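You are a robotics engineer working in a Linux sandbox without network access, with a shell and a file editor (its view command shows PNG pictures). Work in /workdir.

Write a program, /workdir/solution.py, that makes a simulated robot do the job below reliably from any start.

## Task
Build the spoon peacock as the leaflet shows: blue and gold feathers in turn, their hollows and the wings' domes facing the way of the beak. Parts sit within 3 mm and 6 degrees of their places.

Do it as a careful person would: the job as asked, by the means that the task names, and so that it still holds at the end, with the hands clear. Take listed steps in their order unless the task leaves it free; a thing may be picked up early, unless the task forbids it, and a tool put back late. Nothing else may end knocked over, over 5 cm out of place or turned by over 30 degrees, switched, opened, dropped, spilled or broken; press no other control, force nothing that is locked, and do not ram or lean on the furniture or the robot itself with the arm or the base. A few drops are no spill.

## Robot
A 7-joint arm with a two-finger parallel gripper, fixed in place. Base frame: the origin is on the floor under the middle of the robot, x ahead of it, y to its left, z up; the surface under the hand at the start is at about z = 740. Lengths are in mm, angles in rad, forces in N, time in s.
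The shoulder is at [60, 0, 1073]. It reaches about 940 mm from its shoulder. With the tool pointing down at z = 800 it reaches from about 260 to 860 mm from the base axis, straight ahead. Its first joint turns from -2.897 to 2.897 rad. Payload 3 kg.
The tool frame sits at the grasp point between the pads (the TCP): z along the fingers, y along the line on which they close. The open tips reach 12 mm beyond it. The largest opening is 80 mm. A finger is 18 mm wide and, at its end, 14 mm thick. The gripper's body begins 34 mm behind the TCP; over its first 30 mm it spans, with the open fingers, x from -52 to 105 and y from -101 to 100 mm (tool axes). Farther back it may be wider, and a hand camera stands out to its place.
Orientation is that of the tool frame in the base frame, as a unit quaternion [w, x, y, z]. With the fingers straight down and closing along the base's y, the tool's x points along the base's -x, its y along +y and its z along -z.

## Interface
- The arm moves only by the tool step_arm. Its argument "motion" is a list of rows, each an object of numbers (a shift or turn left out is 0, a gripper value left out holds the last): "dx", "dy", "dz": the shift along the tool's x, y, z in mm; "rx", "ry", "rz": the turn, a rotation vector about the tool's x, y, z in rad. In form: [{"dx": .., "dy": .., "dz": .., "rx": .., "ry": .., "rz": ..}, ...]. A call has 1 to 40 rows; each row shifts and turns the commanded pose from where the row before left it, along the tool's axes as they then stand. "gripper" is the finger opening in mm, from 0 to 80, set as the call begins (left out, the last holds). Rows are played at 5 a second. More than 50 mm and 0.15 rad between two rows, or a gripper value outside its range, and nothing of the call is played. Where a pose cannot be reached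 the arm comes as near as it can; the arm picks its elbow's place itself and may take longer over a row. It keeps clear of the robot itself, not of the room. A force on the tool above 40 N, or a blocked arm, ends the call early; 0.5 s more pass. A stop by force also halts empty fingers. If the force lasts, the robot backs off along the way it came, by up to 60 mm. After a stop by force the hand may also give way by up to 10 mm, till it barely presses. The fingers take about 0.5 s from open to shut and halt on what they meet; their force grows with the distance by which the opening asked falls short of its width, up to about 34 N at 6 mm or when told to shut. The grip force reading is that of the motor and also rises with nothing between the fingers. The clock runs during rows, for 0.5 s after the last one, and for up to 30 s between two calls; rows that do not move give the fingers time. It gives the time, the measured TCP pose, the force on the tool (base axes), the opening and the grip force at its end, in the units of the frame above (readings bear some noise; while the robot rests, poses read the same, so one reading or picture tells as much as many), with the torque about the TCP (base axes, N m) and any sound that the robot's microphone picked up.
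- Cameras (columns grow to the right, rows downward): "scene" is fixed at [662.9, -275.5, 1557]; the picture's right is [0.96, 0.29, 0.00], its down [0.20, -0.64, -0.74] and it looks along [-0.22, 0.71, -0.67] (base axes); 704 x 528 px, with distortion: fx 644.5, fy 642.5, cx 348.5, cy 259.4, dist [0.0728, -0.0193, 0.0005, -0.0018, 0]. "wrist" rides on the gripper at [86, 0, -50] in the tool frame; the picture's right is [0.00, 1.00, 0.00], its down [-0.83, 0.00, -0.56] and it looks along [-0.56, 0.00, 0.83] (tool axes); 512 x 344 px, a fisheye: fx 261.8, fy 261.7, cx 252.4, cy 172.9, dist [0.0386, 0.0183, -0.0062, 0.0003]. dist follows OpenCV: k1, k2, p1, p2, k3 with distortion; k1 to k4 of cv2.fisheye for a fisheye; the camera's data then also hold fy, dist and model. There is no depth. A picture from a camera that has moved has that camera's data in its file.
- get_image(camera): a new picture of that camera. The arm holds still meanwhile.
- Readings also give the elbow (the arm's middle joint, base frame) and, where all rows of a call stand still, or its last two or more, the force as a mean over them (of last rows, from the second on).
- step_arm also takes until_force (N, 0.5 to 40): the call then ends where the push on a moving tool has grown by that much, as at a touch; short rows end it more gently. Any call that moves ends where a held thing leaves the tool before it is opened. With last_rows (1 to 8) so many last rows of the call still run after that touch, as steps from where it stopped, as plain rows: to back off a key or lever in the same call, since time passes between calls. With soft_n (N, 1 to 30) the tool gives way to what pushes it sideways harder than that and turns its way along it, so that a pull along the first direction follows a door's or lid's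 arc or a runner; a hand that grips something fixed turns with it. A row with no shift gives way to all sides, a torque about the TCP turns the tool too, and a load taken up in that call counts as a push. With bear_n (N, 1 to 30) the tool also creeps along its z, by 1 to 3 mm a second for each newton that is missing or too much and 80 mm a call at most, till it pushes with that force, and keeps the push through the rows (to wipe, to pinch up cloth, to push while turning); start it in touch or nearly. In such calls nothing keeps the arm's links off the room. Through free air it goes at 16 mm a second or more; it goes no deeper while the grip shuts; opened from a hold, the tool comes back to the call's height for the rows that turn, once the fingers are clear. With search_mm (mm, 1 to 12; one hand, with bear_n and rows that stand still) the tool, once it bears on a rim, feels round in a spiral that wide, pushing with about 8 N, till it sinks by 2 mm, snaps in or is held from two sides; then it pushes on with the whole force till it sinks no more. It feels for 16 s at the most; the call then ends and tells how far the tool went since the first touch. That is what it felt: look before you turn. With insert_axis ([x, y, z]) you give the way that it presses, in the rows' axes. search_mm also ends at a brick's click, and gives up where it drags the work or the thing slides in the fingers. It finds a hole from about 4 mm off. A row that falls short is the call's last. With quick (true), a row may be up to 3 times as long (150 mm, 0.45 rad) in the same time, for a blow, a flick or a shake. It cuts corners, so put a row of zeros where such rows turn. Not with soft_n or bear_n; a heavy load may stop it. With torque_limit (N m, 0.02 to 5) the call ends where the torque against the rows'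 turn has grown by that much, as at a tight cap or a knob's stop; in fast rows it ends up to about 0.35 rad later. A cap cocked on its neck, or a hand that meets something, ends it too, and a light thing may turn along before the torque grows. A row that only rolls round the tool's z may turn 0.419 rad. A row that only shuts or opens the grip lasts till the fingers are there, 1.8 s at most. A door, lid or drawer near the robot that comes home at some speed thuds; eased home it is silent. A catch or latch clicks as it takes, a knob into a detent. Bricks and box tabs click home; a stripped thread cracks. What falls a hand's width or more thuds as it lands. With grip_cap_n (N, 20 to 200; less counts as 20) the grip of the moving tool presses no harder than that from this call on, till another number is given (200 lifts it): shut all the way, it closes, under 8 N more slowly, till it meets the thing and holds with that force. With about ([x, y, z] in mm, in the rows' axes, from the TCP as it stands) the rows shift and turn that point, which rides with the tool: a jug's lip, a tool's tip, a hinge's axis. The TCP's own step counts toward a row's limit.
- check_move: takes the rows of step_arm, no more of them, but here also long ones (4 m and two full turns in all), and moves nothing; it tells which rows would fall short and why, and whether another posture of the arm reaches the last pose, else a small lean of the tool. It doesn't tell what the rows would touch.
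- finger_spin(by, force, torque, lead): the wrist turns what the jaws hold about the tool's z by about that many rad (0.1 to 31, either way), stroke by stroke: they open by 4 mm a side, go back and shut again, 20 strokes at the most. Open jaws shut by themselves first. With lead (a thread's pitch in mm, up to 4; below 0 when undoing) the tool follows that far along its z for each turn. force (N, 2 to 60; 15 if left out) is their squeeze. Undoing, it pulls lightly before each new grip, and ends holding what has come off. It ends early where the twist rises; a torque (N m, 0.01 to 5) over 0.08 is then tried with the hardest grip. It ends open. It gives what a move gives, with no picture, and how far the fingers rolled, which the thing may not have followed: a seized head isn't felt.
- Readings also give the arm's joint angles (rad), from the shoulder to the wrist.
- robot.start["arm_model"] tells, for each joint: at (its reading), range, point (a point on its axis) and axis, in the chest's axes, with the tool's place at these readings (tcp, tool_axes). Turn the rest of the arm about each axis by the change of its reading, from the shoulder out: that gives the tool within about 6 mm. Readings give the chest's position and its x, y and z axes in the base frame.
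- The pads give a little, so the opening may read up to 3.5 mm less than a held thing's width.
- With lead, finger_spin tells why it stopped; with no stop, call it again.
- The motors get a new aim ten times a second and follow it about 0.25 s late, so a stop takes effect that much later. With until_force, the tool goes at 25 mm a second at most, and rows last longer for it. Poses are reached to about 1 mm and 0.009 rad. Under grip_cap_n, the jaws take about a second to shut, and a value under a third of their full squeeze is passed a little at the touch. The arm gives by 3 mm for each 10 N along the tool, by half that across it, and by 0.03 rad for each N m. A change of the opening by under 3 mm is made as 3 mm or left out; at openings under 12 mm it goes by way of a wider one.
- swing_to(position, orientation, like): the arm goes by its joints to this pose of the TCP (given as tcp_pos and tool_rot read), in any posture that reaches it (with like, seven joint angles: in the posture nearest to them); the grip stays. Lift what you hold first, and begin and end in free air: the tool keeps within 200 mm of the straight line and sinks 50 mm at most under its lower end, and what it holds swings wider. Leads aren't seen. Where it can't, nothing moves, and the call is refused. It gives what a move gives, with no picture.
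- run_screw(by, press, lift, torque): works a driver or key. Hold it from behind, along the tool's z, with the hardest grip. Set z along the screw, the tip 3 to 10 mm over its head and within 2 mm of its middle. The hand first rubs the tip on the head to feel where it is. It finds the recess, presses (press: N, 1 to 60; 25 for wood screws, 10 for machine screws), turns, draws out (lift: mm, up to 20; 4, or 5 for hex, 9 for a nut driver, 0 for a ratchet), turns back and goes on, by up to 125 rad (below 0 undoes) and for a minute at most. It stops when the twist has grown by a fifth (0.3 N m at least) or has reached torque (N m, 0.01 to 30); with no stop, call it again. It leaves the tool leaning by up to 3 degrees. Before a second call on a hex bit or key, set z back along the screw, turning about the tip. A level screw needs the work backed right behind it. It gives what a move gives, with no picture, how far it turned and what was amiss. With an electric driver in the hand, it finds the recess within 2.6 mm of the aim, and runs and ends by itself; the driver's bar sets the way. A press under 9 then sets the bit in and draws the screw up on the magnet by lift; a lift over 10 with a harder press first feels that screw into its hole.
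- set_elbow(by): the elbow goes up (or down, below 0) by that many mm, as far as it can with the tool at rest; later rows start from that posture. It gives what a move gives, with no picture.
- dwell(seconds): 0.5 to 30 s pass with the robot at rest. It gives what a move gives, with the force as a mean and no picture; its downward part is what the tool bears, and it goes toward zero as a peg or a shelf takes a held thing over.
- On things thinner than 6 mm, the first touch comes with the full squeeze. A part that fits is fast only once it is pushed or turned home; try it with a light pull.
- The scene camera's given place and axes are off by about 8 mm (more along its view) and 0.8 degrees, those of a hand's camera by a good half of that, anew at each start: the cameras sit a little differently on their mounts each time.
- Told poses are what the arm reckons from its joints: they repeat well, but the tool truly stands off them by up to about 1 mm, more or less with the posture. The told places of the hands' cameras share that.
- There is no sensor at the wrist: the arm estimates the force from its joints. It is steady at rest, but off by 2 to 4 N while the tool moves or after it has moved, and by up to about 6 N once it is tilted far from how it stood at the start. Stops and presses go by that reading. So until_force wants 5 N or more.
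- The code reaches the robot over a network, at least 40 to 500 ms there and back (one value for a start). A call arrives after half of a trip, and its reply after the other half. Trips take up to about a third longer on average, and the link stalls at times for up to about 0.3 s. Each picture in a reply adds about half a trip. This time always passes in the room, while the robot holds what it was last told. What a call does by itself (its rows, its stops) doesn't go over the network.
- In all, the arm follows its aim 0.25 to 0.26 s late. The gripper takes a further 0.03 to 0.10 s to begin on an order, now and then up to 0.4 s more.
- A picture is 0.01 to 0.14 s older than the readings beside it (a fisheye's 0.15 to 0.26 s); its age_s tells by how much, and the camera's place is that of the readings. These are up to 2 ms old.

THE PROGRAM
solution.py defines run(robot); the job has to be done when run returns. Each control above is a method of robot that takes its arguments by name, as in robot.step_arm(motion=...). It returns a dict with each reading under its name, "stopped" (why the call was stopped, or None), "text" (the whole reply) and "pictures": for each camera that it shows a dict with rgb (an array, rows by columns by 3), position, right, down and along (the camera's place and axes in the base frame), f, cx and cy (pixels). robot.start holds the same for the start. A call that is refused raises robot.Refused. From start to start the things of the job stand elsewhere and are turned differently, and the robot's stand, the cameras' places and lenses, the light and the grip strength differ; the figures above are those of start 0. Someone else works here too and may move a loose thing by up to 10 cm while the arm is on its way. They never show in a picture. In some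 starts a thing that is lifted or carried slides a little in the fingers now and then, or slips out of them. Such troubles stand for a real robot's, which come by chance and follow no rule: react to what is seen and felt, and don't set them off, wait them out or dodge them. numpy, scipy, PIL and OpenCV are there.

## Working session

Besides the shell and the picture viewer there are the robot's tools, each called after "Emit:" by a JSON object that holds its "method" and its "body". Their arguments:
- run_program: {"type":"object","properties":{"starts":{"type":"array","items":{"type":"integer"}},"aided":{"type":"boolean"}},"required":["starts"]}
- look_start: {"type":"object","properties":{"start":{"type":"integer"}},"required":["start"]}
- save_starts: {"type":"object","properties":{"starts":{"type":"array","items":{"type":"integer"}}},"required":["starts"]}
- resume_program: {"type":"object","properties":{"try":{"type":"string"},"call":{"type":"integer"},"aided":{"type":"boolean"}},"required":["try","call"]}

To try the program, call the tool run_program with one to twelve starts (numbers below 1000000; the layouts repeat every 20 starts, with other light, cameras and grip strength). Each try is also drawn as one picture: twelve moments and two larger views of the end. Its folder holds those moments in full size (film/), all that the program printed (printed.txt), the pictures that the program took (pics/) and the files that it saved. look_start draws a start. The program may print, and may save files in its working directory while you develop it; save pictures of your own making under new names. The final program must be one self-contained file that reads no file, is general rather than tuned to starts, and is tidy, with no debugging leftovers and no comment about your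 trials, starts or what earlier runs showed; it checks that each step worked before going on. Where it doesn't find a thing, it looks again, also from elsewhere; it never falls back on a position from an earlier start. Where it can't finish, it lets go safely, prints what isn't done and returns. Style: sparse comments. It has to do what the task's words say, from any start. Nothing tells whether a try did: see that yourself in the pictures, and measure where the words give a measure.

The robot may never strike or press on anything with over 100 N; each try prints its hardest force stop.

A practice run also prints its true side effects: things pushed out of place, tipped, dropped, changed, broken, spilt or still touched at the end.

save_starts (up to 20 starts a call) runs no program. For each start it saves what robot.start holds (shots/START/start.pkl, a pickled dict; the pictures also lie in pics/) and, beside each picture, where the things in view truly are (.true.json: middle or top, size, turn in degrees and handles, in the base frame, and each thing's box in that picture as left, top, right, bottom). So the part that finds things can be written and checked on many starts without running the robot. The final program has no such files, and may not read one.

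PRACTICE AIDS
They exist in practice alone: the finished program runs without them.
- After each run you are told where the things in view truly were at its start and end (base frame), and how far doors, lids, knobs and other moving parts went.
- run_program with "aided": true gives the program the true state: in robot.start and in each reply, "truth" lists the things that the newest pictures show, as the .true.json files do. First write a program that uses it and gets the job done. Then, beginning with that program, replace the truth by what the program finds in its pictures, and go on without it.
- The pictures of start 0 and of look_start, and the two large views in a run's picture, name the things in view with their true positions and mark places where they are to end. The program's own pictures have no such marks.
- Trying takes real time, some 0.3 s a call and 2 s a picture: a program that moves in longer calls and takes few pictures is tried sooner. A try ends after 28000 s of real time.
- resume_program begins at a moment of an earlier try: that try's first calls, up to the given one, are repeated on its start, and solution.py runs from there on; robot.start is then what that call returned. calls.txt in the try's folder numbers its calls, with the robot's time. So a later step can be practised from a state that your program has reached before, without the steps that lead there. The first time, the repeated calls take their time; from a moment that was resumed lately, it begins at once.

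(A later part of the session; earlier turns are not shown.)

```bash
cd /workdir && cat src/a_geometry.py src/b_shapes.py
```

```text
"""Builds the spoon peacock.

Lengths are in mm and angles in degrees, except for joint angles and rotation vectors.
Poses are 4x4 matrices. In the frame of every part, z is up and the beak's way is -y.
"""
import itertools
from collections import Counter
from contextlib import suppress

import cv2
import numpy as np
from scipy.spatial import ConvexHull, cKDTree
from scipy.spatial.transform import Rotation

EYE = np.eye(4)


class Trouble(Exception):
    """A step did not work."""


class Moved(Trouble):
    """Something is not where it was last seen."""


class NoWay(Trouble):
    """The arm cannot get to a pose."""


class Slipped(Trouble):
    """What was held has left the fingers."""


# ---------------------------------------------------------------- geometry

def unit(v):
    v = np.asarray(v, float)
    return v / np.maximum(np.linalg.norm(v, axis=-1, keepdims=True), 1e-12)


def frame(rotation=EYE[:3, :3], position=(0, 0, 0)):
    pose = np.eye(4)
    pose[:3, :3], pose[:3, 3] = rotation, position
    return pose


def shift(x=0, y=0, z=0):
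    return frame(position=(x, y, z))


def turn(vector):
    return frame(Rotation.from_rotvec(vector).as_matrix())


def rx(angle):
    return turn([np.radians(angle), 0, 0])


def ry(angle):
    return turn([0, np.radians(angle), 0])


def rz(angle):
    return turn([0, 0, np.radians(angle)])


def inv(pose):
    return frame(pose[:3, :3].T, -pose[:3, :3].T @ pose[:3, 3])


def apply(pose, points):
    return np.asarray(points, float) @ pose[:3, :3].T + pose[:3, 3]


def rotvec(poses):
    return Rotation.from_matrix(poses[..., :3, :3]).as_rotvec()


def twist(x):
    """Pose from a shift and a rotation vector in degrees."""
    return shift(*x[:3]) @ turn(np.radians(x[3:]))


def untwist(pose):
    return np.r_[pose[:3, 3], np.degrees(rotvec(pose))]


def bearing(v):
    return np.degrees(np.arctan2(v[1], v[0]))


def ranked(items, merits, count=6):
    """The best items that have any merit."""
    return [items[k] for k in np.argsort(merits)[::-1][:count] if merits[k] > 0]


def raised(pose, height):
    return shift(z=height) @ pose


def line(a, b, step, angle):
    """Poses from a (left out) to b, at most step and angle apart."""
    d, w = b[:3, 3] - a[:3, 3], rotvec(inv(a) @ b)
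    n = int(np.ceil(max(np.linalg.norm(d) / step, np.degrees(np.linalg.norm(w)) / angle, 1)))
    return [shift(*(d * t)) @ a @ turn(w * t) for t in np.arange(1, n + 1) / n]


def hand(point, yaw, lean=0):
    """Tool pointing down at point, its camera toward yaw and its body leaning toward the camera."""
    return shift(*point) @ rz(yaw) @ ry(lean) @ rx(180)


# ---------------------------------------------------------------- shapes

def box(x, y, z):
    """Corners of a box; a single number is a half width."""
    return np.array(list(itertools.product(*[(-s, s) if np.isscalar(s) else s for s in (x, y, z)])), float)


def lathe(profile, n=20):
    angles = np.arange(n) * 2 * np.pi / n
    return np.array([(r * np.cos(a), r * np.sin(a), z) for r, z in profile for a in angles])


def egg(radii, centre, n=20):
    h = np.linspace(-np.pi / 2, np.pi / 2, n // 2 + 1)
    return lathe(zip(np.cos(h) + 1e-3, np.sin(h)), n) * radii + centre


def rod(a, b, radius, end_radius=None, n=8):
    axis = np.subtract(b, a)
    z = unit(axis)
    x = unit(np.cross(z, [0.3, 0.5, 0.8]))
    profile = [(radius, 0), (end_radius or radius, np.linalg.norm(axis))]
    return apply(frame(np.c_[x, np.cross(z, x), z], a), lathe(profile, n))


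def strap(knots, thickness):
    """Solids along (half width, y, z) knots, with an oval section."""
    knots = np.array(knots, float)
    across = np.cross(unit(np.gradient(knots * (0, 1, 1), axis=0)), (1, 0, 0))
    t = (np.arange(10)[:, None] + 0.5) * np.pi / 5
    rings = [knot * (0, 1, 1) + knot * (1, 0, 0) * np.cos(t) + thickness / 2 * way * np.sin(t)
             for knot, way in zip(knots, across)]
    return [np.vstack(pair) for pair in zip(rings, rings[1:])]


def bowl(width, length, centre, depth):
    """A spoon's bowl, with its dome at y = depth."""
    t = np.arange(28) * 2 * np.pi / 28
    outline = np.c_[width * np.sin(t) * (1 - 0.17 * np.cos(t)), 0 * t, length * np.cos(t)]
    rings = [(1, -0.85 * np.sign(depth))] + [(s, depth * (1 - s ** 2.4)) for s in (1, 0.9, 0.75, 0.55, 0.3, 0.05)]
    return np.vstack([outline * s + (0, y, centre) for s, y in rings])


class Shape:
    """A union of convex solids: its edges serve the eye, its skin the clearance checks."""

    def __init__(self, solids, edge_step=1.5, skin_step=4.0, seams=True):
        self.corners = np.vstack(solids)
        self.faces, edges, skin = [], [], []
        for index, solid in enumerate(solids):
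            hull = ConvexHull(solid)
            planes = hull.equations
            self.faces.append(planes[np.unique(planes.round(4), axis=0, return_index=True)[1]])
            for face, (triangle, neighbours) in enumerate(zip(hull.simplices, hull.neighbors)):
                skin.append(self.fill(solid[triangle], skin_step))
                for k, other in enumerate(neighbours):
                    if other > face and planes[face, :3] @ planes[other, :3] < 0.99999:
                        a, b = solid[np.delete(triangle, k)]
                        length = np.linalg.norm(b - a)
                        n = max(1, round(length / edge_step))
                        edges += [np.r_[a + (b - a) * (i + 0.5) / n, unit(b - a), planes[face, :3],
                                        planes[other, :3], length / n, index] for i in range(n)]
        edges = np.array(edges)
        for index, planes in enumerate(self.faces):
            outside = (edges[:, :3] @ planes[:, :3].T + planes[:, 3]).max(1) > (-0.02 if seams else 0.02)
            edges = edges[outside | (edges[:, 13] == index)]
        self.points, self.tangents, self.left, self.right = np.split(edges[:, :12], 4, axis=1)
        self.lengths, self.owner = edges[:, 12], edges[:, 13]
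        self.crease = (self.left * self.right).sum(1) < 0.6
        self.lengths = self.lengths * np.where(np.abs(self.points / (4.1, 1.1, 2.1)).max(1) < 1, 4, 1)  # a tang's tip counts more
        skin = np.vstack([self.corners] + skin)
        self.skin = skin[np.unique((skin / skin_step).round(), axis=0, return_index=True)[1]]
        self.middle = self.skin.mean(0)
        self.balls = [(s.mean(0), np.linalg.norm(s - s.mean(0), axis=1).max()) for s in solids]

    @staticmethod
    def fill(triangle, step):
        n = int(np.linalg.norm(triangle - np.roll(triangle, 1, 0), axis=1).max() / step) + 1
        i, j = np.triu_indices(n + 1)
        return np.c_[i, j - i, n - j] / n @ triangle

    def hides(self, points, eye, owner=None):
        hidden = np.zeros(len(points), bool)
        sight = unit(points - eye)
        for index, (planes, (centre, radius)) in enumerate(zip(self.faces, self.balls)):
            near = (sight @ (centre - eye)) ** 2 > (centre - eye) @ (centre - eye) - radius ** 2
            near = np.flatnonzero(near if owner is None else near & (owner != index))
            if not len(near):
                continue
            a = points[near] @ planes[:, :3].T + planes[:, 3] + 0.05
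            b = planes[:, :3] @ eye + planes[:, 3] + 0.05
            t = a / np.where(a == b, 1e-9, a - b)
            hidden[near] |= np.where(b < a, t, 0).max(1).clip(0) < np.where(b > a, t, 1).min(1).clip(None, 1)
        return hidden

    def outline(self, eye):
        """Indices of the edge points that show from eye."""
        sight = unit(eye - self.points)
        a, b = (self.left * sight).sum(1), (self.right * sight).sum(1)
        shown = np.flatnonzero(((a > 0) != (b > 0)) | (self.crease & (a > 0.1) & (b > 0.1)))
        return shown[~self.hides(self.points[shown], eye, self.owner[shown])]


def make_shapes():
    def tang(length):
        return np.vstack([box(2.6, 0.5, (0, 0.1)), box(4, 1, (2, length))])

    def socket(pose, length):
        return apply(pose, box(6.3, 3.45, (-length, 0)))

    fan_rim = [(54.6 * np.sin(a), y, 54.6 * np.cos(a))
               for a in np.radians(np.arange(-63, 64, 18)) for y in (-3.85, 3.85)]
    spine = np.c_[np.linspace(3.5, 3, 11), (0.2, -1.7, -2.6, -2.4, -0.3, 2.3, 3.9, 4.4, 4.2, 2.1, -2.3),
                  (20, 25, 29, 33, 39, 46, 52, 57, 62, 68, 76)]
    pins = [lathe([(3, 28), (3, 79), (2, 80)]) + (x, -16, 0) for x in (-12, 12)]
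    pegs = [lathe([(3, 20), (3, 30)], 8) + (x, 50, 0) for x in (-77, -53)]
    return {
        "leaflet": Shape([apply(rx(60), box(210, (0, 297), (-1, 0))), box(210, (0, 150), (0, 1))], 12, 14),
        "block": Shape([box(105, 100, (0, 20)), box((40, 50), (65, 75), (20, 50))] + pegs, 5, 9),
        "rack": Shape([box(100, 65, (0, 20))], 5, 9),
        "plinth": Shape([box(69.55, 54.55, (0, 27.6)), box(5, (33, 43), (28, 68))] + pins, 2.5, 6),
        "fan": Shape([np.array(fan_rim + [(0, -3.85, -4.8), (0, 3.85, -4.8)]), box(7.3, 7.3, (-28, 2.4))]),
        "feather": Shape([np.vstack([tang(20), box(2.35, 1, (90, 91))]), bowl(14, 23.8, 112, 6.1)]),
        "tang": Shape([tang(18)], 0.5),
        "tube": Shape([lathe([(5.85, 0), (5.85, 34)])]),
        "body": Shape([egg((23, 34.8, 18), (0, 0, 36.2), 28), socket(shift(0, -21.9, 70), 24)]
                      + [socket(shift(28.3 * s, 12.1, 62.5) @ ry(45 * s), 24) for s in (-1, 1)]
                      + [lathe([(5.5, 0), (5.5, 25)]) + (x, 0, 0) for x in (-12, 12)]),
        "wing": Shape([tang(25), bowl(18.1, 29, 53, -8.1)]),
        "neck": Shape([tang(21), egg((8.3, 10.6, 7.4), (0, -5.5, 81.4)), socket(shift(0, -4, 102), 17),
                       rod((0, -13, 80.4), (0, -29.4, 79.1), 3.2, 0.3)] + strap(spine, 1.9), seams=False),
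        "crest": Shape([tang(28)] + [s for x, z in ((-11, 46), (0, 48), (11, 46))
                                     for s in (egg(2.5, (x, 0, z), 10), rod((x / 5, 0, 27), (x, 0, z), 1.1))], 1.0, 3),
    }


class Thing:
    """A shape whose pose is kept relative to what carries it."""

    def __init__(self, name, shape, parent=None, local=EYE):
        self.name, self.shape, self.parent, self.local = name, shape, parent, local

    @property
    def pose(self):
        return self.local if self.parent is None else self.parent.pose @ self.local

    @pose.setter
    def pose(self, pose):
        self.local = pose if self.parent is None else inv(self.parent.pose) @ pose

    def rest_on(self, parent):
        pose, self.parent = self.pose, parent
        self.pose = pose

    def stack(self):
        """This thing and those that bear it, from the lowest up."""
        return (self.parent.stack() if isinstance(self.parent, Thing) else []) + [self]

    def rides(self, other):
        return any(other in (thing, thing.parent) for thing in self.stack())
```

```bash
cd /workdir && cat src/c_arm.py
```

```text
# ---------------------------------------------------------------- arm

BOARDS = ("block", "rack", "plinth")


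def hand_boxes(opening):
    """Lower and upper corners of boxes round the hand, in the tool frame."""
    h = opening / 2
    boxes = [((-20, -103, -64), (20, 103, -34)), ((-31, -104, -122), (31, 104, -64)),
             ((-53, -18, -81), (-20, 18, -41)), ((75, -16, -84), (114, 16, -41)), ((20, -8, -104), (90, 8, -62)),
             ((-47, -92, -160), (47, 47, -105))]
    for near, far, low, high in ((h, h + 14.5, -8, 12), (h + 4, h + 20, -15, -8), (h + 10, h + 27, -34, -15)):
        boxes += [((-9.5, near, low), (9.5, far, high)), ((-9.5, -far, low), (9.5, -near, high))]
    return np.array(boxes, float)


class Chain:
    """Kinematics of the arm, for many postures at once."""

    def __init__(self, start):
        model, chest = start["arm_model"], np.array(start["chest position"])
        self.zero = np.array(model["at"])
        self.low, self.high = np.array(model["range"]).T
        self.points, self.axes = np.array(model["point"]) + chest, unit(model["axis"])
        axes = Rotation.from_matrix(np.array(model["tool_axes"]).T).as_matrix()
        self.tool = frame(axes, np.array(model["tcp"]) + chest)

    def forward(self, q):
        pose = np.tile(EYE, (len(q), 1, 1))
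        axes, points = [], []
        for angle, axis, point in zip((q - self.zero).T, self.axes, self.points):
            axes.append(pose[:, :3, :3] @ axis)
            points.append(pose[:, :3, :3] @ point + pose[:, :3, 3])
            cross = np.cross(np.eye(3), axis)
            step = np.tile(EYE, (len(q), 1, 1))
            step[:, :3, :3] += np.sin(angle)[:, None, None] * cross + (1 - np.cos(angle))[:, None, None] * cross @ cross
            step[:, :3, 3] = point - step[:, :3, :3] @ point
            pose = pose @ step
        return pose @ self.tool, np.stack(axes, 1), np.stack(points, 1)

    def balls(self, q):
        """Centres and radii of balls round the forearm and the wrist."""
        pose, axes, points = self.forward(q)
        centres = [points[:, 5] + side * axes[:, 5] - back * axes[:, 4]
                   for side, back in ((0, 0), (80, 0), (95, 80), (65, 160), (0, 220), (0, 300))]
        centres += [pose[:, :3, 3] - back * pose[:, :3, 2] for back in (185, 235)]
        return np.dstack([np.stack(centres, 1), np.tile((62, 60, 48, 55, 68, 70, 62, 60), (len(q), 1))])

    def step(self, q, goals, wish):
        """The least step of the joints toward the goals, and how far off these were."""
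        pose, axes, points = self.forward(q)
        error = np.c_[(goals - pose)[:, :3, 3] / 300, rotvec(goals[:, :3, :3] @ pose[:, :3, :3].transpose(0, 2, 1))]
        jac = np.concatenate([np.cross(axes, pose[:, None, :3, 3] - points) / 300, axes], 2)
        inverse = jac @ np.linalg.inv(jac.transpose(0, 2, 1) @ jac + 1e-3 * np.eye(6))
        step = wish + (inverse @ (error[..., None] - jac.transpose(0, 2, 1) @ wish[..., None]))[..., 0]
        step /= np.maximum(1, np.abs(step).max(1, keepdims=True) / 0.4)
        return np.clip(q + step, self.low, self.high), np.linalg.norm(error, axis=1)

    def strain(self, q):
        return (2 * q - self.low - self.high) / (self.high - self.low)

    def room(self, q):
        return np.minimum(np.minimum(q - self.low, self.high - q).min(1), q[:, 3] - 0.5)

    def solve(self, goals, seeds):
        """Elbow-up postures near the seeds, and how much room each leaves (below 0: out of reach)."""
        q = np.array(np.broadcast_to(seeds, (len(goals), 7)))
        for iteration in range(30):
            q, error = self.step(q, goals, -(self.strain(q) ** 9 + 0.5 * q * np.eye(7)[2]) * (iteration < 24))
        return q, np.where(error < 0.004, np.minimum(self.room(q), 2 * np.hypot(q[:, 5], q[:, 4] / 8)), -1)

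    def follow(self, q, poses):
        """The postures that the arm takes along closely spaced poses; None if it would fall short."""
        postures = [np.array([q])]
        for pose in poses:
            q, error = self.step(postures[-1], pose[None], -0.4 * self.strain(postures[-1]) ** 31)
            if error[0] > 0.2:
                return None
            postures.append(q)
        return np.vstack(postures[1:])

    def postures(self, goals):
        """The roomiest posture for each goal."""
        goals = np.tile(goals, (2, 1, 1))
        azimuth = np.arctan2(goals[:, 1, 3], goals[:, 0, 3] - self.points[0, 0])
        roll = (azimuth + np.pi - np.arctan2(goals[:, 1, 0], goals[:, 0, 0])) % (2 * np.pi)
        seeds = np.tile([0, 0.2, 0, 2.0, 0, 0.9, 0], (len(goals), 1))
        seeds[:, 0], seeds[:, 6] = azimuth, roll - np.repeat([0, 2 * np.pi], len(goals) // 2)
        q, room = self.solve(goals, np.clip(seeds, self.low, self.high))
        q, room = q.reshape(2, -1, 7), room.reshape(2, -1)
        best = (np.minimum(room, 0.6) - 0.2 * np.abs(q[..., 2]) * (room > 0)).argmax(0), np.arange(room.shape[1])
        return q[best], room[best]


class Room:
    """What stands on the table."""

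    def __init__(self, table):
        self.table, self.things = table, []

    def cloud(self, skip=()):
        clouds = [apply(t.pose, t.shape.skin) for t in self.things if t not in skip]
        return np.vstack(clouds + [np.zeros((1, 3))])

    def ground(self, points):
        """Height of the table or the board under each point."""
        heights = np.full(points.shape[:-1], self.table)
        for board in self.things:
            if board.name in BOARDS:
                size = board.shape.corners[:8].max(0)
                heights[(np.abs(apply(inv(board.pose), points)[..., :2]) < size[:2]).all(-1)] = self.table + size[2]
        return heights

    def settled(self, shape, pose, reach=24):
        """The pose after it has tipped and sunk until its middle lies lowest."""
        tilts = np.radians(np.mgrid[-1:1.01:0.08, -1:1.01:0.08, :1].reshape(3, -1).T * reach)
        for tilts in (tilts, tilts / 10):
            middle = apply(pose, shape.middle)
            points = (apply(pose, np.vstack([shape.corners, shape.skin[::3]])) - middle) @ Rotation.from_rotvec(-tilts).as_matrix() + middle
            lifts = (self.ground(points) - points[..., 2]).max(1)
            best = (lifts + 20 * (tilts ** 2).sum(1)).argmin()
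            pose = shift(*middle + (0, 0, lifts[best])) @ turn(tilts[best]) @ shift(*-middle) @ pose
        return pose

    def clearance(self, poses, opening, cloud, balls=None, load=()):
        """Per pose, the least gap from the hand, the forearm and the load to the cloud and the table."""
        boxes = np.array([*hand_boxes(opening), *load])
        middle, half = boxes.mean(1), (boxes[:, 1] - boxes[:, 0]) / 2
        cloud, gaps = np.ascontiguousarray(cloud.T), []

        def within(points, low, high):
            return points[:, ((points > low[:, None]) & (points < high[:, None])).all(0)]

        for k, pose in enumerate(poses):
            gap = (apply(pose, middle)[:, 2] - half @ np.abs(pose[2, :3])).min() - self.table
            near = within(pose[:3, :3].T @ (cloud - pose[:3, 3:]), boxes.min((0, 1)) - 30, boxes.max((0, 1)) + 30)
            squares = sum(np.maximum(np.abs(near[i] - middle[:, i, None]) - half[:, i, None], 0) ** 2 for i in range(3))
            gap = min(gap, np.sqrt(squares.min(initial=900)))
            if balls is not None:
                centres, radii = balls[k, :, :3], balls[k, :, 3]
                near = within(cloud, centres.min(0) - 100, centres.max(0) + 100)
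                reach = np.sqrt(sum((near[i] - centres[:, i, None]) ** 2 for i in range(3)).min(1, initial=1e4))
                gap = min(gap, (np.minimum(reach, centres[:, 2] - self.table) - radii).min())
            gaps.append(gap)
        return np.array(gaps)


class Router:
    """Finds a clear way for the arm: out into the open at both ends, and across by the joints."""

    def __init__(self, arm, goal):
        self.chain, self.room, self.opening = arm.chain, arm.room, arm.opening
        self.cloud, self.load = arm.room.cloud(arm.carried()), arm.load()
        (q_goal,), (spare,) = self.chain.postures([goal])
        if spare < 0.02:
            raise NoWay("a pose is out of reach")
        self.ends, self.postures = np.array([arm.aim, goal]), np.array([arm.reading["joint angles"], q_goal])
        self.gaps = self.clearance(self.ends, self.postures).clip(None, 22)
        self.spare = min(0.1, self.chain.room(self.postures).min() - 0.04)
        self.random, self.care = np.random.default_rng(int(10 * arm.reading["time"])), 1.0

    def clearance(self, poses, q):
        return self.room.clearance(poses, self.opening, self.cloud, self.chain.balls(q), self.load)

    def clear(self, poses, q):
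        """Whether the gaps are wide enough: they have to grow with the distance from the ends."""
        if q is None or self.chain.room(q).min() < min(self.spare, self.spare * self.care):
            return False
        away = np.linalg.norm((poses[:, None] - self.ends)[:, :, :2] * (100, 100, 100, 1), axis=(2, 3))
        wanted = (self.gaps - 0.3 * np.abs(self.gaps) - 0.3 + 0.15 * away).min(1).clip(None, 25)
        wanted = np.minimum(wanted, self.care * wanted)
        return all((self.clearance(poses[k::4], q[k::4]) >= wanted[k::4]).all() for k in range(min(4, len(q))))

    def leave(self, way, q, tidy):
        """Adds a step toward the open to the way; returns the posture there."""
        last = way[-1]
        inward = np.clip(560 - np.hypot(*last[:2, 3]), -40, 40) * unit(last[:3, 3] * (1, 1, 0))
        steps = [shift(*inward) @ raised(last, 35), raised(last, 40), last @ shift(z=-40)] * tidy
        steps += [shift(*inward / 4) @ raised(last, 15) @ twist(self.random.normal(size=6) * np.repeat([28, 7], 3))
                  for _ in range(10)]
        for step in steps:
            poses = np.array(line(last, step, 10, 3))
            postures = self.chain.follow(q, poses)
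            if self.clear(poses, postures):
                way.append(step)
                return postures[-1]
        return q

    def find(self):
        """The poses of the way, closely spaced."""
        for attempt, self.care in enumerate((1, 1, 0.6, 0.6, 0.6, 0.3, 0.3, 0.3, 0.3, 0.3)):
            ways, tips = [[end] for end in self.ends], self.postures.copy()
            for count in range(12):
                heights = [way[-1][2, 3] for way in ways]
                n = int(np.abs(tips[1] - tips[0]).max() / 0.03) + 2
                across = self.chain.forward(np.linspace(*tips, n))[0]
                across[:, 2, 3] = np.maximum(across[:, 2, 3], np.linspace(*heights, n))
                out, back = ([pose for a, b in zip(way, way[1:]) for pose in line(a, b, 10, 3)]
                             for way in (ways[0], ways[1][::-1]))
                poses = np.array([*across[1:-1], ways[1][-1], *back])
                if self.clear(poses, self.chain.follow(tips[0], poses)):
                    return out + list(poses)
                for side in (0, 1):
                    if heights[side] < min(heights) + 20 + 15 * count:
                        tips[side] = self.leave(ways[side], tips[side], count >= attempt % 4)
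        raise NoWay("no clear way was found")


class Arm:
    """Moves the tool, and keeps track of the commanded pose."""

    def __init__(self, robot, room):
        self.robot, self.room, self.chain = robot, room, Chain(robot.start)
        self.reading = robot.start
        self.aim = self.pose
        self.held, self.width = None, 0.0

    @property
    def pose(self):
        w, x, y, z = self.reading["tool_rot"]
        return frame(Rotation.from_quat([x, y, z, w]).as_matrix(), self.reading["tcp_pos"])

    @property
    def opening(self):
        return self.reading["opening"]

    @property
    def force(self):
        return np.array(self.reading["force"])

    def play(self, poses, **options):
        """Goes through the poses, a row each. Returns whether the last one was reached."""
        for first in range(0, len(poses), 40):
            rows = []
            for pose in poses[first:first + 40]:
                step = inv(self.aim) @ pose
                row = np.r_[step[:3, 3].round(1), rotvec(step).round(3)]
                rows.append(dict(zip(("dx", "dy", "dz", "rx", "ry", "rz"), row.tolist())))
                self.aim = self.aim @ shift(*row[:3]) @ turn(row[3:])
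            self.reading = self.robot.step_arm(motion=rows, **options)
            short = self.reading["stopped"] or "out of reach" in self.reading["text"]
            if short:
                self.aim = self.pose
            if self.held is not None and self.opening < max(0.7, self.width - 4):
                thing, self.held = self.held, None
                thing.rest_on(None)
                self.room.things.remove(thing)
                raise Slipped(f"the {thing.name} slipped out of the fingers")
            if short:
                return False
        return True

    def go(self, *goals, step=30, angle=6, **options):
        """Straight lines, with a rest at each goal."""
        poses, last = [], self.aim
        for goal in goals:
            poses += line(last, goal, step, angle) + [goal]
            last = goal
        return self.play(poses, **options)

    def grip(self, opening):
        self.play([self.aim] * 3, gripper=float(opening))
        return self.opening

    def seize(self, thing, width):
        if self.grip(0) < 0.7 or abs(self.opening - width + 0.5) > (3.0 if width < 10 else 3.5):
            return False
        self.held, self.width = thing, self.opening
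        thing.rest_on(self)
        return True

    def release(self, opening, parent):
        self.held.rest_on(parent)
        self.held = None
        self.grip(opening)

    def creep(self, goals, point=(0, 0, 0), tolerance=0.45):
        """Goes from goal to goal, and corrects the aim until a point on the tool is on their line."""
        lag, way = np.zeros(3), unit((goals[-1] - goals[0])[:3, 3])
        for k, goal in enumerate(goals + goals[-1:] * 4, 1):
            if not self.go(shift(*lag) @ goal, step=3, until_force=10):
                return False
            error = apply(goal, point) - apply(self.pose, point)
            if k >= len(goals) and np.linalg.norm(error - 0.6 * way * (way @ error)) < tolerance:
                break
            lag = np.clip(lag + 0.5 * error, -3, 3)
        return True

    def carried(self):
        return [t for t in self.room.things if self.held is not None and t.rides(self.held)]

    def load(self):
        """Boxes round what the hand carries, in the tool's frame."""
        chunks = [apply(inv(self.pose) @ t.pose, chunk) for t in self.carried()
                  for chunk in np.array_split(t.shape.skin[np.argsort(t.shape.skin[:, 2])], 5)]
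        return [(chunk.min(0), chunk.max(0)) for chunk in chunks]

    def lift_elbow(self):
        now = np.array([self.reading["joint angles"]])
        q, spare = self.chain.solve(self.pose[None], now)
        elbows = self.chain.forward(np.vstack([now, q]))[2][:, 3, 2]
        if spare[0] > 0.05 and elbows[1] > elbows[0] + 15:
            q = self.chain.step(np.linspace(now[0], q[0], 12), np.array([self.pose] * 12), np.zeros((12, 7)))[0]
            gaps = self.room.clearance([self.pose] * 12, self.opening, self.room.cloud(self.carried()), self.chain.balls(q))
            if gaps.min() >= min(gaps[0], 20):
                self.reading = self.robot.set_elbow(by=200)

    def travel(self, goal):
        """Takes a clear way to the goal, in long rows and with a rest at each corner."""
        step, angle = (45, 8) if self.held is None else (32, 6)
        for _ in range(3):
            way, poses = [self.aim] + Router(self, goal).find(), [self.aim]
            moves = unit(np.diff(np.array(way) * (100, 100, 100, 1), axis=0).reshape(-1, 16))
            for pose, after, bend in zip(way[1:], way[2:], (moves[1:] * moves[:-1]).sum(1) < 0.85):
                if bend or len(line(poses[-1], after, step, angle)) > 1:
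                    poses += line(poses[-1], pose, step, angle) + [pose] * int(bend)
            if self.play(poses[1:] + line(poses[-1], goal, step, angle) + [goal]):
                self.lift_elbow()
                self.aim = self.aim @ twist(untwist(inv(self.aim) @ self.pose) * np.repeat([0.5, 0.3], 3))
                return
            if self.reading["stopped"]:
                raise Moved("the arm was stopped on its way")
        raise NoWay("the arm does not get to its goal")

    def reach(self, goals):
        """Travels to the first of the goals to which there is a way. Returns which that is."""
        for index, goal in enumerate(goals):
            with suppress(NoWay):
                self.travel(goal)
                return index
        raise NoWay("no clear way was found")
```

```bash
cd /workdir && cat src/d_eye.py src/e_survey.py
```

```text
# ---------------------------------------------------------------- eye

DIRECTIONS = 8


def edge_kernels():
    v, u = np.mgrid[-4:5, -4:5]
    for angle in np.arange(DIRECTIONS) * np.pi / DIRECTIONS:
        across, along = u * np.cos(angle) + v * np.sin(angle), v * np.cos(angle) - u * np.sin(angle)
        kernel = across * np.exp(-across ** 2 / 1.3 - along ** 2 / 6)
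        yield (kernel / (kernel * across).sum()).astype(np.float32)


def sample(image, pixels, method=cv2.INTER_LINEAR):
    grid = pixels.reshape(len(pixels), -1, 2).astype(np.float32)
    return cv2.remap(image, grid, None, method).reshape(pixels.shape[:-1] + image.shape[2:])


class Picture:
    """A picture of the wrist camera, with the tool's pose and opening at the time."""

    def __init__(self, data, tool, opening):
        self.lens, self.tool, self.opening = data, tool, opening
        self.rgb = data["rgb"].astype(np.float32)
        self.size = np.array(self.rgb.shape[1::-1])
        smooth = cv2.GaussianBlur(self.rgb, (0, 0), 0.6)
        self.gradient = cv2.Sobel(smooth, -1, 1, 0) / 8, cv2.Sobel(smooth, -1, 0, 1) / 8
        power = np.array([cv2.transform(cv2.filter2D(self.rgb, -1, k) ** 2, np.ones((1, 3))) for k in edge_kernels()])
        self.noise = np.sqrt(np.quantile(power[:, ::4, ::4], 0.35))
        crosswise = np.roll(power, DIRECTIONS // 2, 0)
        peak = np.array([cv2.dilate(layer, np.ones((3, 3))) for layer in power])
        self.edgeness = power / (peak + crosswise + (3 * self.noise + 1) ** 2)

    def project(self, points):
        """Pixels of points in the camera's frame."""
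        lens, radius = self.lens, np.hypot(points[..., 0], points[..., 1]) + 1e-9
        theta = np.minimum(np.arctan2(radius, points[..., 2]), 1.5)
        scale = theta * np.polyval(np.r_[lens["dist"][::-1], 1], theta ** 2) / radius
        return points[..., :2] * scale[..., None] * (lens["f"], lens["fy"]) + (lens["cx"], lens["cy"])

    def inside(self, pixels):
        return ((pixels > 5) & (pixels < self.size - 6)).all(-1)

    def snap(self, pixels, normals, reach):
        """Offset along each normal to the nearest strong edge, and how far to trust it."""
        offsets = np.arange(-reach - 0.5, reach + 0.6, 0.5)
        tangents = normals[:, ::-1] * (1, -1)
        grid = (pixels[:, None, None] + offsets[:, None, None] * normals[:, None, None]
                + np.array([-1.2, 0, 1.2])[:, None] * tangents[:, None, None])
        slope = sum(sample(g, grid, cv2.INTER_CUBIC).mean(2) * n[:, None, None] for g, n in zip(self.gradient, normals.T))
        slope = np.linalg.norm(slope, axis=2)
        a, b, c = slope[:, :-2], slope[:, 1:-1], slope[:, 2:]
        merit = ((b >= a) & (b > c)) * np.sqrt(b) * np.exp(-(offsets[1:-1] / reach) ** 2)
        best = np.arange(len(pixels)), merit.argmax(1)
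        a, b, c = a[best], b[best], c[best]
        offset = offsets[1:-1][best[1]] + np.clip(0.25 * (a - c) / np.minimum(a - 2 * b + c, -1e-6), -0.5, 0.5)
        return offset, (merit[best] > 0) * b ** 4 / (b ** 4 + (3 * self.noise + 1) ** 4)


class Sighting:
    """The edge points of a thing that should show in a picture."""

    def __init__(self, eye, picture, thing, spacing=2.0):
        self.picture, self.thing = picture, thing
        pose, shape = eye.seen_pose(picture, thing), thing.shape
        shown = shape.outline(inv(pose)[:3, 3])
        points = apply(pose, shape.points[shown])
        pixels = picture.project(points)
        along = picture.project(points + 0.1 * shape.tangents[shown] @ pose[:3, :3].T) - pixels
        length = 10 * np.linalg.norm(along, axis=1) * shape.lengths[shown] * picture.inside(pixels)
        count = np.diff(np.cumsum(length) // spacing, prepend=0)
        keep = np.flatnonzero(count)
        keep = keep[~eye.hidden(picture, points[keep], thing)]
        self.local, self.weights = shape.points[shown[keep]], np.minimum(count[keep], 3)
        self.normals = unit(along[keep, ::-1] * (1, -1))
        bulge = points[keep] + 0.1 * (shape.left + shape.right)[shown[keep]] @ pose[:3, :3].T
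        self.outward = np.sign(((picture.project(bulge) - pixels[keep]) * self.normals).sum(1))
        self.direction = (np.arctan2(*self.normals.T[::-1]) / np.pi * DIRECTIONS).round().astype(int) % DIRECTIONS
        self.move(pose)

    def move(self, pose):
        self.points = apply(pose, self.local)
        self.pixels = self.picture.project(self.points)

    def jacobian(self, pivot):
        """Pixel motion for each unit of a twist in the pivot frame."""
        axes = pivot[:3, :3].T
        swing = np.radians(1) * np.cross(axes, (self.points - pivot[:3, 3])[:, None])
        motion = np.concatenate([np.broadcast_to(axes, swing.shape), swing], 1)
        return (self.picture.project(self.points[:, None] + 0.01 * motion) - self.pixels[:, None]) / 0.01

    def support(self, pixels):
        u, v = np.moveaxis(np.clip(pixels + 0.5, 0, self.picture.size - 1).astype(int), -1, 0)
        return self.picture.edgeness[self.direction, v, u] @ self.weights


class Eye:
    """Fits the poses of things to the edges in pictures."""

    def __init__(self, robot, arm, room):
        self.robot, self.arm, self.room = robot, arm, room
        data = robot.start["pictures"]["wrist"]
        axes = Rotation.from_matrix(np.c_[data["right"], data["down"], data["along"]]).as_matrix()
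        self.mount = inv(arm.pose) @ frame(axes, data["position"])
        self.doubt = 1.0
        self.finger = Shape([box(12, y, z) for y, z in
                             (((0.5, 18), (-9, 15)), ((3, 24), (-17, -8)), ((8, 31), (-36, -15)))], 3, 50)

    def look(self):
        return Picture(self.robot.get_image(camera="wrist")["pictures"]["wrist"], self.arm.pose, self.arm.opening)

    def seen_pose(self, picture, thing):
        """Pose of a thing in the frame of the camera when it took the picture."""
        return inv((self.arm.pose if thing.rides(self.arm) else picture.tool) @ self.mount) @ thing.pose

    def screens(self, picture, things):
        fingers = [(self.finger, inv(self.mount) @ rz(a) @ shift(y=picture.opening / 2)) for a in (0, 180)]
        return fingers + [(t.shape, self.seen_pose(picture, t)) for t in things]

    def hidden(self, picture, points, but=None):
        hidden = np.zeros(len(points), bool)
        for shape, pose in self.screens(picture, [t for t in self.room.things if t is not but]):
            hidden |= shape.hides(apply(inv(pose), points), inv(pose)[:3, 3])
        return hidden

    def cover(self, picture, things):
        """Mask of the pixels that the things and the fingers take up."""
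        mask = np.zeros(picture.rgb.shape[:2], np.uint8)
        for shape, pose in self.screens(picture, things):
            points = apply(pose, shape.points)
            for index in range(len(shape.faces)):
                ahead = points[(shape.owner == index) & (points[:, 2] > 0)]
                if len(ahead):
                    cv2.fillConvexPoly(mask, cv2.convexHull(picture.project(ahead).round().astype(np.int32)), 1)
        return cv2.dilate(mask, np.ones((5, 5)))

    def score(self, pictures, things):
        """The share of the expected edges that the pictures show."""
        sightings = [Sighting(self, p, t) for p in pictures for t in things]
        return sum(s.support(s.pixels) for s in sightings) / (sum(s.weights.sum() for s in sightings) + 10)

    def tint(self, pictures, point, channels):
        """How strongly the pictures show a colour at the point."""
        around = np.mgrid[-1:2, -1:2].reshape(2, -1).T
        tints = [np.log(sample(p.rgb, p.project(apply(inv(p.tool @ self.mount), point)) + around) + 8) @ channels
                 for p in pictures]
        return np.quantile(tints, 0.7)

    def search(self, pictures, thing, slack, pivot=EYE):
        """Tries many poses within the slack (a twist's spread about the pivot) and takes the best."""
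        sightings = [Sighting(self, p, thing, 3.0) for p in pictures]
        total = sum(s.weights.sum() for s in sightings) + 10
        jacobians = [s.jacobian(self.seen_pose(s.picture, thing) @ pivot) * np.array(slack)[:, None] for s in sightings]
        random, elite = np.random.default_rng(0), np.zeros((1, 6))
        for count, spread in ((2500, 1.0), (1200, 0.4), (800, 0.2), (500, 0.1), (400, 0.04)):
            tries = elite[random.integers(len(elite), size=count)] + spread * random.normal(size=(count, 6))
            tries = np.vstack([elite, tries * np.sign(slack)])
            merit = sum(s.support(s.pixels + np.tensordot(tries, j, (1, 1))) for s, j in zip(sightings, jacobians))
            elite = tries[np.argsort(0.006 * (tries ** 2).sum(1) - merit / total)[:count // 60]]
        thing.local = thing.local @ pivot @ twist(elite[0] * slack) @ inv(pivot)

    def fit(self, pictures, slacks, search=True, mount_slack=0.0, reach=2.5):
        """Fits things, each within its (slack, pivot); with mount_slack also the camera's mount.

        Blur makes outlines swell or shrink. For a held thing that is fitted too, lest it be taken for distance.
        """
        things = list(slacks)
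        before = [t.local @ slacks[t][1] for t in things] + [self.mount] + [p.tool @ self.mount for p in pictures]
        if search:
            for thing in things:
                self.search(pictures, thing, *slacks[thing])
        spread = np.concatenate([slacks[t][0] for t in things] + [np.repeat([4, 0.5], 3) * mount_slack]
                                + [np.repeat([0.15, 0.06], 3)] * len(pictures) + [[0.6]])
        stiffness = 1 / np.maximum(spread, 1e-4) ** 2
        wobble = np.zeros((len(pictures), 6))
        for reach in np.geomspace(reach, 1.5, 4 if reach < 3 else 7):
            now = [t.local @ slacks[t][1] for t in things] + [self.mount]
            drift = np.concatenate([untwist(inv(a) @ b) for a, b in zip(before, now)] + list(wobble) + [[0]])
            rows, offsets, trusts = [np.zeros((0, len(spread)))], [[]], [[]]
            for (k, picture), thing in itertools.product(enumerate(pictures), things):
                s = Sighting(self, picture, thing)
                if not len(s.pixels):
                    continue
                fixed = not thing.rides(self.arm)
                s.move(twist(-wobble[k] * fixed) @ self.seen_pose(picture, thing))
                columns = np.zeros((len(s.pixels), len(before), 6, 2))
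                for i, other in enumerate(things):
                    if thing.rides(other):
                        columns[:, i] = s.jacobian(self.seen_pose(picture, other) @ slacks[other][1])
                columns[:, len(things)] = -s.jacobian(EYE)
                columns[:, len(things) + 1 + k] = columns[:, len(things)] * fixed
                offset, trust = picture.snap(s.pixels, s.normals, reach)
                columns = (columns * s.normals[:, None, None]).sum(3).reshape(len(offset), -1)
                rows.append(np.c_[columns, s.outward * (not fixed)])
                offsets.append(offset)
                trusts.append(trust * s.weights)
            rows, offsets, trusts = map(np.concatenate, (rows, offsets, trusts))
            step = np.zeros(len(spread))
            for _ in range(4):
                weighted = rows.T * trusts / (1 + ((offsets - rows @ step) / (0.5 * reach)) ** 2) ** 2
                step = np.linalg.solve(weighted @ rows + np.diag(stiffness), weighted @ offsets - stiffness * drift)
            step = step[:-1].reshape(-1, 6)
            for thing, x in zip(things, step):
                thing.local = thing.local @ slacks[thing][1] @ twist(x) @ inv(slacks[thing][1])
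            self.mount = self.mount @ twist(step[len(things)])
            wobble += step[len(things) + 1:]
        return [self.score(pictures, [t]) for t in things]


# ---------------------------------------------------------------- finding things on the table

def level(reach, angle, sag=0.0):
    """Slack of a thing that stands on the table."""
    return (reach, reach, sag, sag / 5, sag / 5, angle), EYE


class Finder:
    """Lays pictures onto a level plane and matches templates there."""

    def __init__(self, eye, centre):
        self.eye, self.centre = eye, np.array(centre[:2])

    def plane(self, pictures, height, cell, feature):
        """A feature of the log colours over the plane, as the mean of the pictures that show each place."""
        steps = np.arange(-720, 721, cell)
        x, y = np.meshgrid(self.centre[0] + steps, self.centre[1] + steps)
        grid = np.dstack([x, y, np.full(x.shape, self.eye.room.table + height)])
        middle = np.linalg.norm(grid[..., :2] - self.centre, axis=2) < 300
        total, weight = np.zeros(x.shape), np.zeros(x.shape)
        for picture in pictures:
            points = apply(inv(picture.tool @ self.eye.mount), grid)
            pixels = picture.project(points)
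            colours = np.log(sample(cv2.GaussianBlur(picture.rgb, (0, 0), cell / 4), pixels) + 8)
            free = sample(self.eye.cover(picture, self.eye.room.things), pixels, cv2.INTER_NEAREST) == 0
            free &= picture.inside(pixels)
            if (free & middle).any():
                share = free / (points ** 2).sum(2) ** 2
                total += share * feature(colours, colours[free & middle])
                weight += share
        return grid, (total / np.maximum(weight, 1e-20)).astype(np.float32)

    @staticmethod
    def match(grid, feature, templates, count):
        """The best places for the templates: merit, place and which template."""
        best, which = np.full(feature.shape, -np.inf), np.zeros(feature.shape, int)
        for index, template in enumerate(templates):
            answer = cv2.filter2D(feature, -1, template.astype(np.float32))
            which[answer > best], best = index, np.maximum(best, answer)
        for _ in range(count):
            at = np.unravel_index(best.argmax(), best.shape)
            yield best[at], grid[at], which[at]
            best[np.linalg.norm(grid - grid[at], axis=2) < 50] = -np.inf

    def flat(self, grid, feature, inside, around, yaws, count):
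        ring = around & ~inside
        template, middle = inside / inside.sum() - 0.6 * ring / ring.sum(), (len(inside) - 1) / 2
        turned = (cv2.warpAffine(template, cv2.getRotationMatrix2D((middle, middle), -yaw, 1), template.shape)
                  for yaw in yaws)
        return [(merit, shift(*place[:2], self.eye.room.table) @ rz(yaws[index]))
                for merit, place, index in self.match(grid, feature, turned, count)]

    def boards(self, pictures, thing):
        """Likely poses of a wooden board, by its warm colour."""
        def warmth(colours, usual):
            return np.clip((colours @ (1, 0, -1) - np.quantile(usual @ (1, 0, -1), 0.3)) / 0.3 - 0.6, 0, 1)

        width, depth, height = thing.shape.corners[:8].max(0)
        x, y = np.abs(np.meshgrid(*[np.arange(-190, 191, 5)] * 2))
        found = self.flat(*self.plane(pictures, height, 5, warmth), (x < width) & (y < depth),
                          (x < width + 30) & (y < depth + 30), np.arange(0, 180, 3.0), 2)
        turns = (0, 90, 180, 270) if width - depth < 10 else (0, 180)
        return [(merit, pose @ rz(angle)) for merit, pose in found for angle in turns]

    def sheet(self, pictures):
        """The likeliest pose of the leaflet: white on its face, and not white beside it."""
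        x, y = np.reshape(np.meshgrid((-245, -195, -100, 0, 100, 195, 245), (-25, 12, 70, 150, 280)), (2, -1))
        probes = np.c_[x, np.where(y > 0, y / 2, y), np.maximum(y, 0) * 0.866]
        signs = np.where((abs(x) < 210) & (y > 0), 1, -1)
        maps = []
        for picture in pictures:
            light = cv2.morphologyEx(cv2.blur(picture.rgb.min(2), (3, 3)), cv2.MORPH_CLOSE, np.ones((9, 9)))
            white = np.clip(4 * np.log((light + 1) / (1.6 * np.quantile(light, 0.4) + 1)), -1, 1).astype(np.float32)
            maps.append(cv2.GaussianBlur(white * (self.eye.cover(picture, self.eye.room.things) == 0), (0, 0), 2))
        random, elite = np.random.default_rng(0), np.array([[*1.3 * self.centre, bearing(self.centre) - 90]])
        for count, spread in ((12000, 200), (3000, 50), (1500, 20), (1000, 8), (1000, 3)):
            tries = elite[random.integers(len(elite), size=count)] + random.normal(size=(count, 3)) * (spread, spread, spread / 8)
            turns = Rotation.from_euler("z", tries[:, 2:], degrees=True).as_matrix()
            points = probes @ turns.transpose(0, 2, 1) + (tries * (1, 1, 0) + (0, 0, self.eye.room.table))[:, None]
            merit = sum(sample(white, p.project(apply(inv(p.tool @ self.eye.mount), points))) @ signs
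                        for p, white in zip(pictures, maps))
            elite = tries[np.argsort(-merit)[:count // 100]]
        return [(1, shift(x, y, self.eye.room.table) @ rz(yaw)) for x, y, yaw in elite[:3]]

    @staticmethod
    def odd(colours, window):
        return colours - cv2.medianBlur((colours * 45).astype(np.uint8), window) / 45

    def specks(self, pictures):
        """Places of small golden spots on the table."""
        def gold(colours, _):
            return np.clip(self.odd(colours, 17) @ (0.7, 0.3, -1), 0, 0.5)

        radius = np.hypot(*np.mgrid[-12:13, -12:13])
        template = (radius < 2.5) / (radius < 2.5).sum() - 3 * (radius > 5) / (radius > 5).sum()
        found = list(self.match(*self.plane(pictures, 4, 2.5, gold), [template], 4))
        return [place for merit, place, _ in found if merit > 0.4 * found[0][0]]

    def oddness(self, pictures, grid, height, cell, window):
        """How much each place just above the table or a board differs from its surroundings."""
        total, weight = np.zeros(grid.shape[:2]), np.zeros(grid.shape[:2])
        for picture in pictures:
            points = apply(inv(picture.tool @ self.eye.mount), grid + (0, 0, height))
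            pixels = picture.project(points)
            colours = np.log(sample(cv2.GaussianBlur(picture.rgb, (0, 0), cell / 4), pixels) + 8)
            shown = picture.inside(pixels)
            shown[shown] = ~self.eye.hidden(picture, points[shown])
            for ground in np.unique(grid[..., 2]):
                free = cv2.erode((shown & (grid[..., 2] == ground)).astype(np.float32), np.ones((5, 5)))
                blurred = [cv2.blur(layer, (window, window)) for layer in (colours * free[..., None], free + 1e-6)]
                odd = self.odd(np.where(free[..., None], colours, blurred[0] / blurred[1][..., None]), window)
                share = free / (points ** 2).sum(2)
                total += share * np.hypot(odd.mean(2) / 0.35, (odd[..., 0] - odd[..., 2]) / 0.25).clip(0, 1) ** 2
                weight += share
        return (total / np.maximum(weight, 1e-20)).astype(np.float32)

    def strays(self, pictures, thing, rests, spot, reach, cell):
        """Likely poses of a small thing that lies within reach of the spot, in one of its resting poses."""
        poses, templates, half = [], [], int(85 / cell)
        for rest, yaw in itertools.product(rests, np.arange(0, 360, 6)):
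            points = apply(rz(yaw) @ rest, thing.shape.points)
            middle = (points.min(0) + points.max(0)) / 2
            mask = np.zeros((2 * half + 1,) * 2, np.uint8)
            for index in range(len(thing.shape.faces)):
                corners = ((points - middle)[thing.shape.owner == index, :2] / cell + half) * 8
                cv2.fillConvexPoly(mask, cv2.convexHull(corners.astype(np.int32)), 255, cv2.LINE_AA, 3)
            core = cv2.GaussianBlur(mask / 255, (0, 0), 0.7) ** 2
            halo = cv2.GaussianBlur(mask / 255, (0, 0), 9 / cell) * (cv2.dilate(mask, np.ones((5, 5))) == 0)
            poses.append(shift(*-middle) @ rz(yaw) @ rest)
            templates.append(core / core.sum() - halo / halo.sum())
        steps = np.arange(-reach - 90, reach + 90, cell)
        grid = np.dstack(np.meshgrid(spot[0] + steps, spot[1] + steps, [0.0]))
        grid[..., 2] = self.eye.room.ground(grid)
        height = np.ptp(apply(rests[0], thing.shape.corners)[:, 2]) / 2
        feature = self.oddness(pictures, grid, height, cell, 2 * int(55 / cell) + 1)
        found = []
        for k in range(0, len(poses), 60):
            found += [(merit, shift(*place) @ poses[k + index])
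                      for merit, place, index in self.match(grid, feature, templates[k:k + 60], 6)
                      if np.abs(place - spot)[:2].max() < reach]
        return sorted(found, key=lambda item: -item[0])
```

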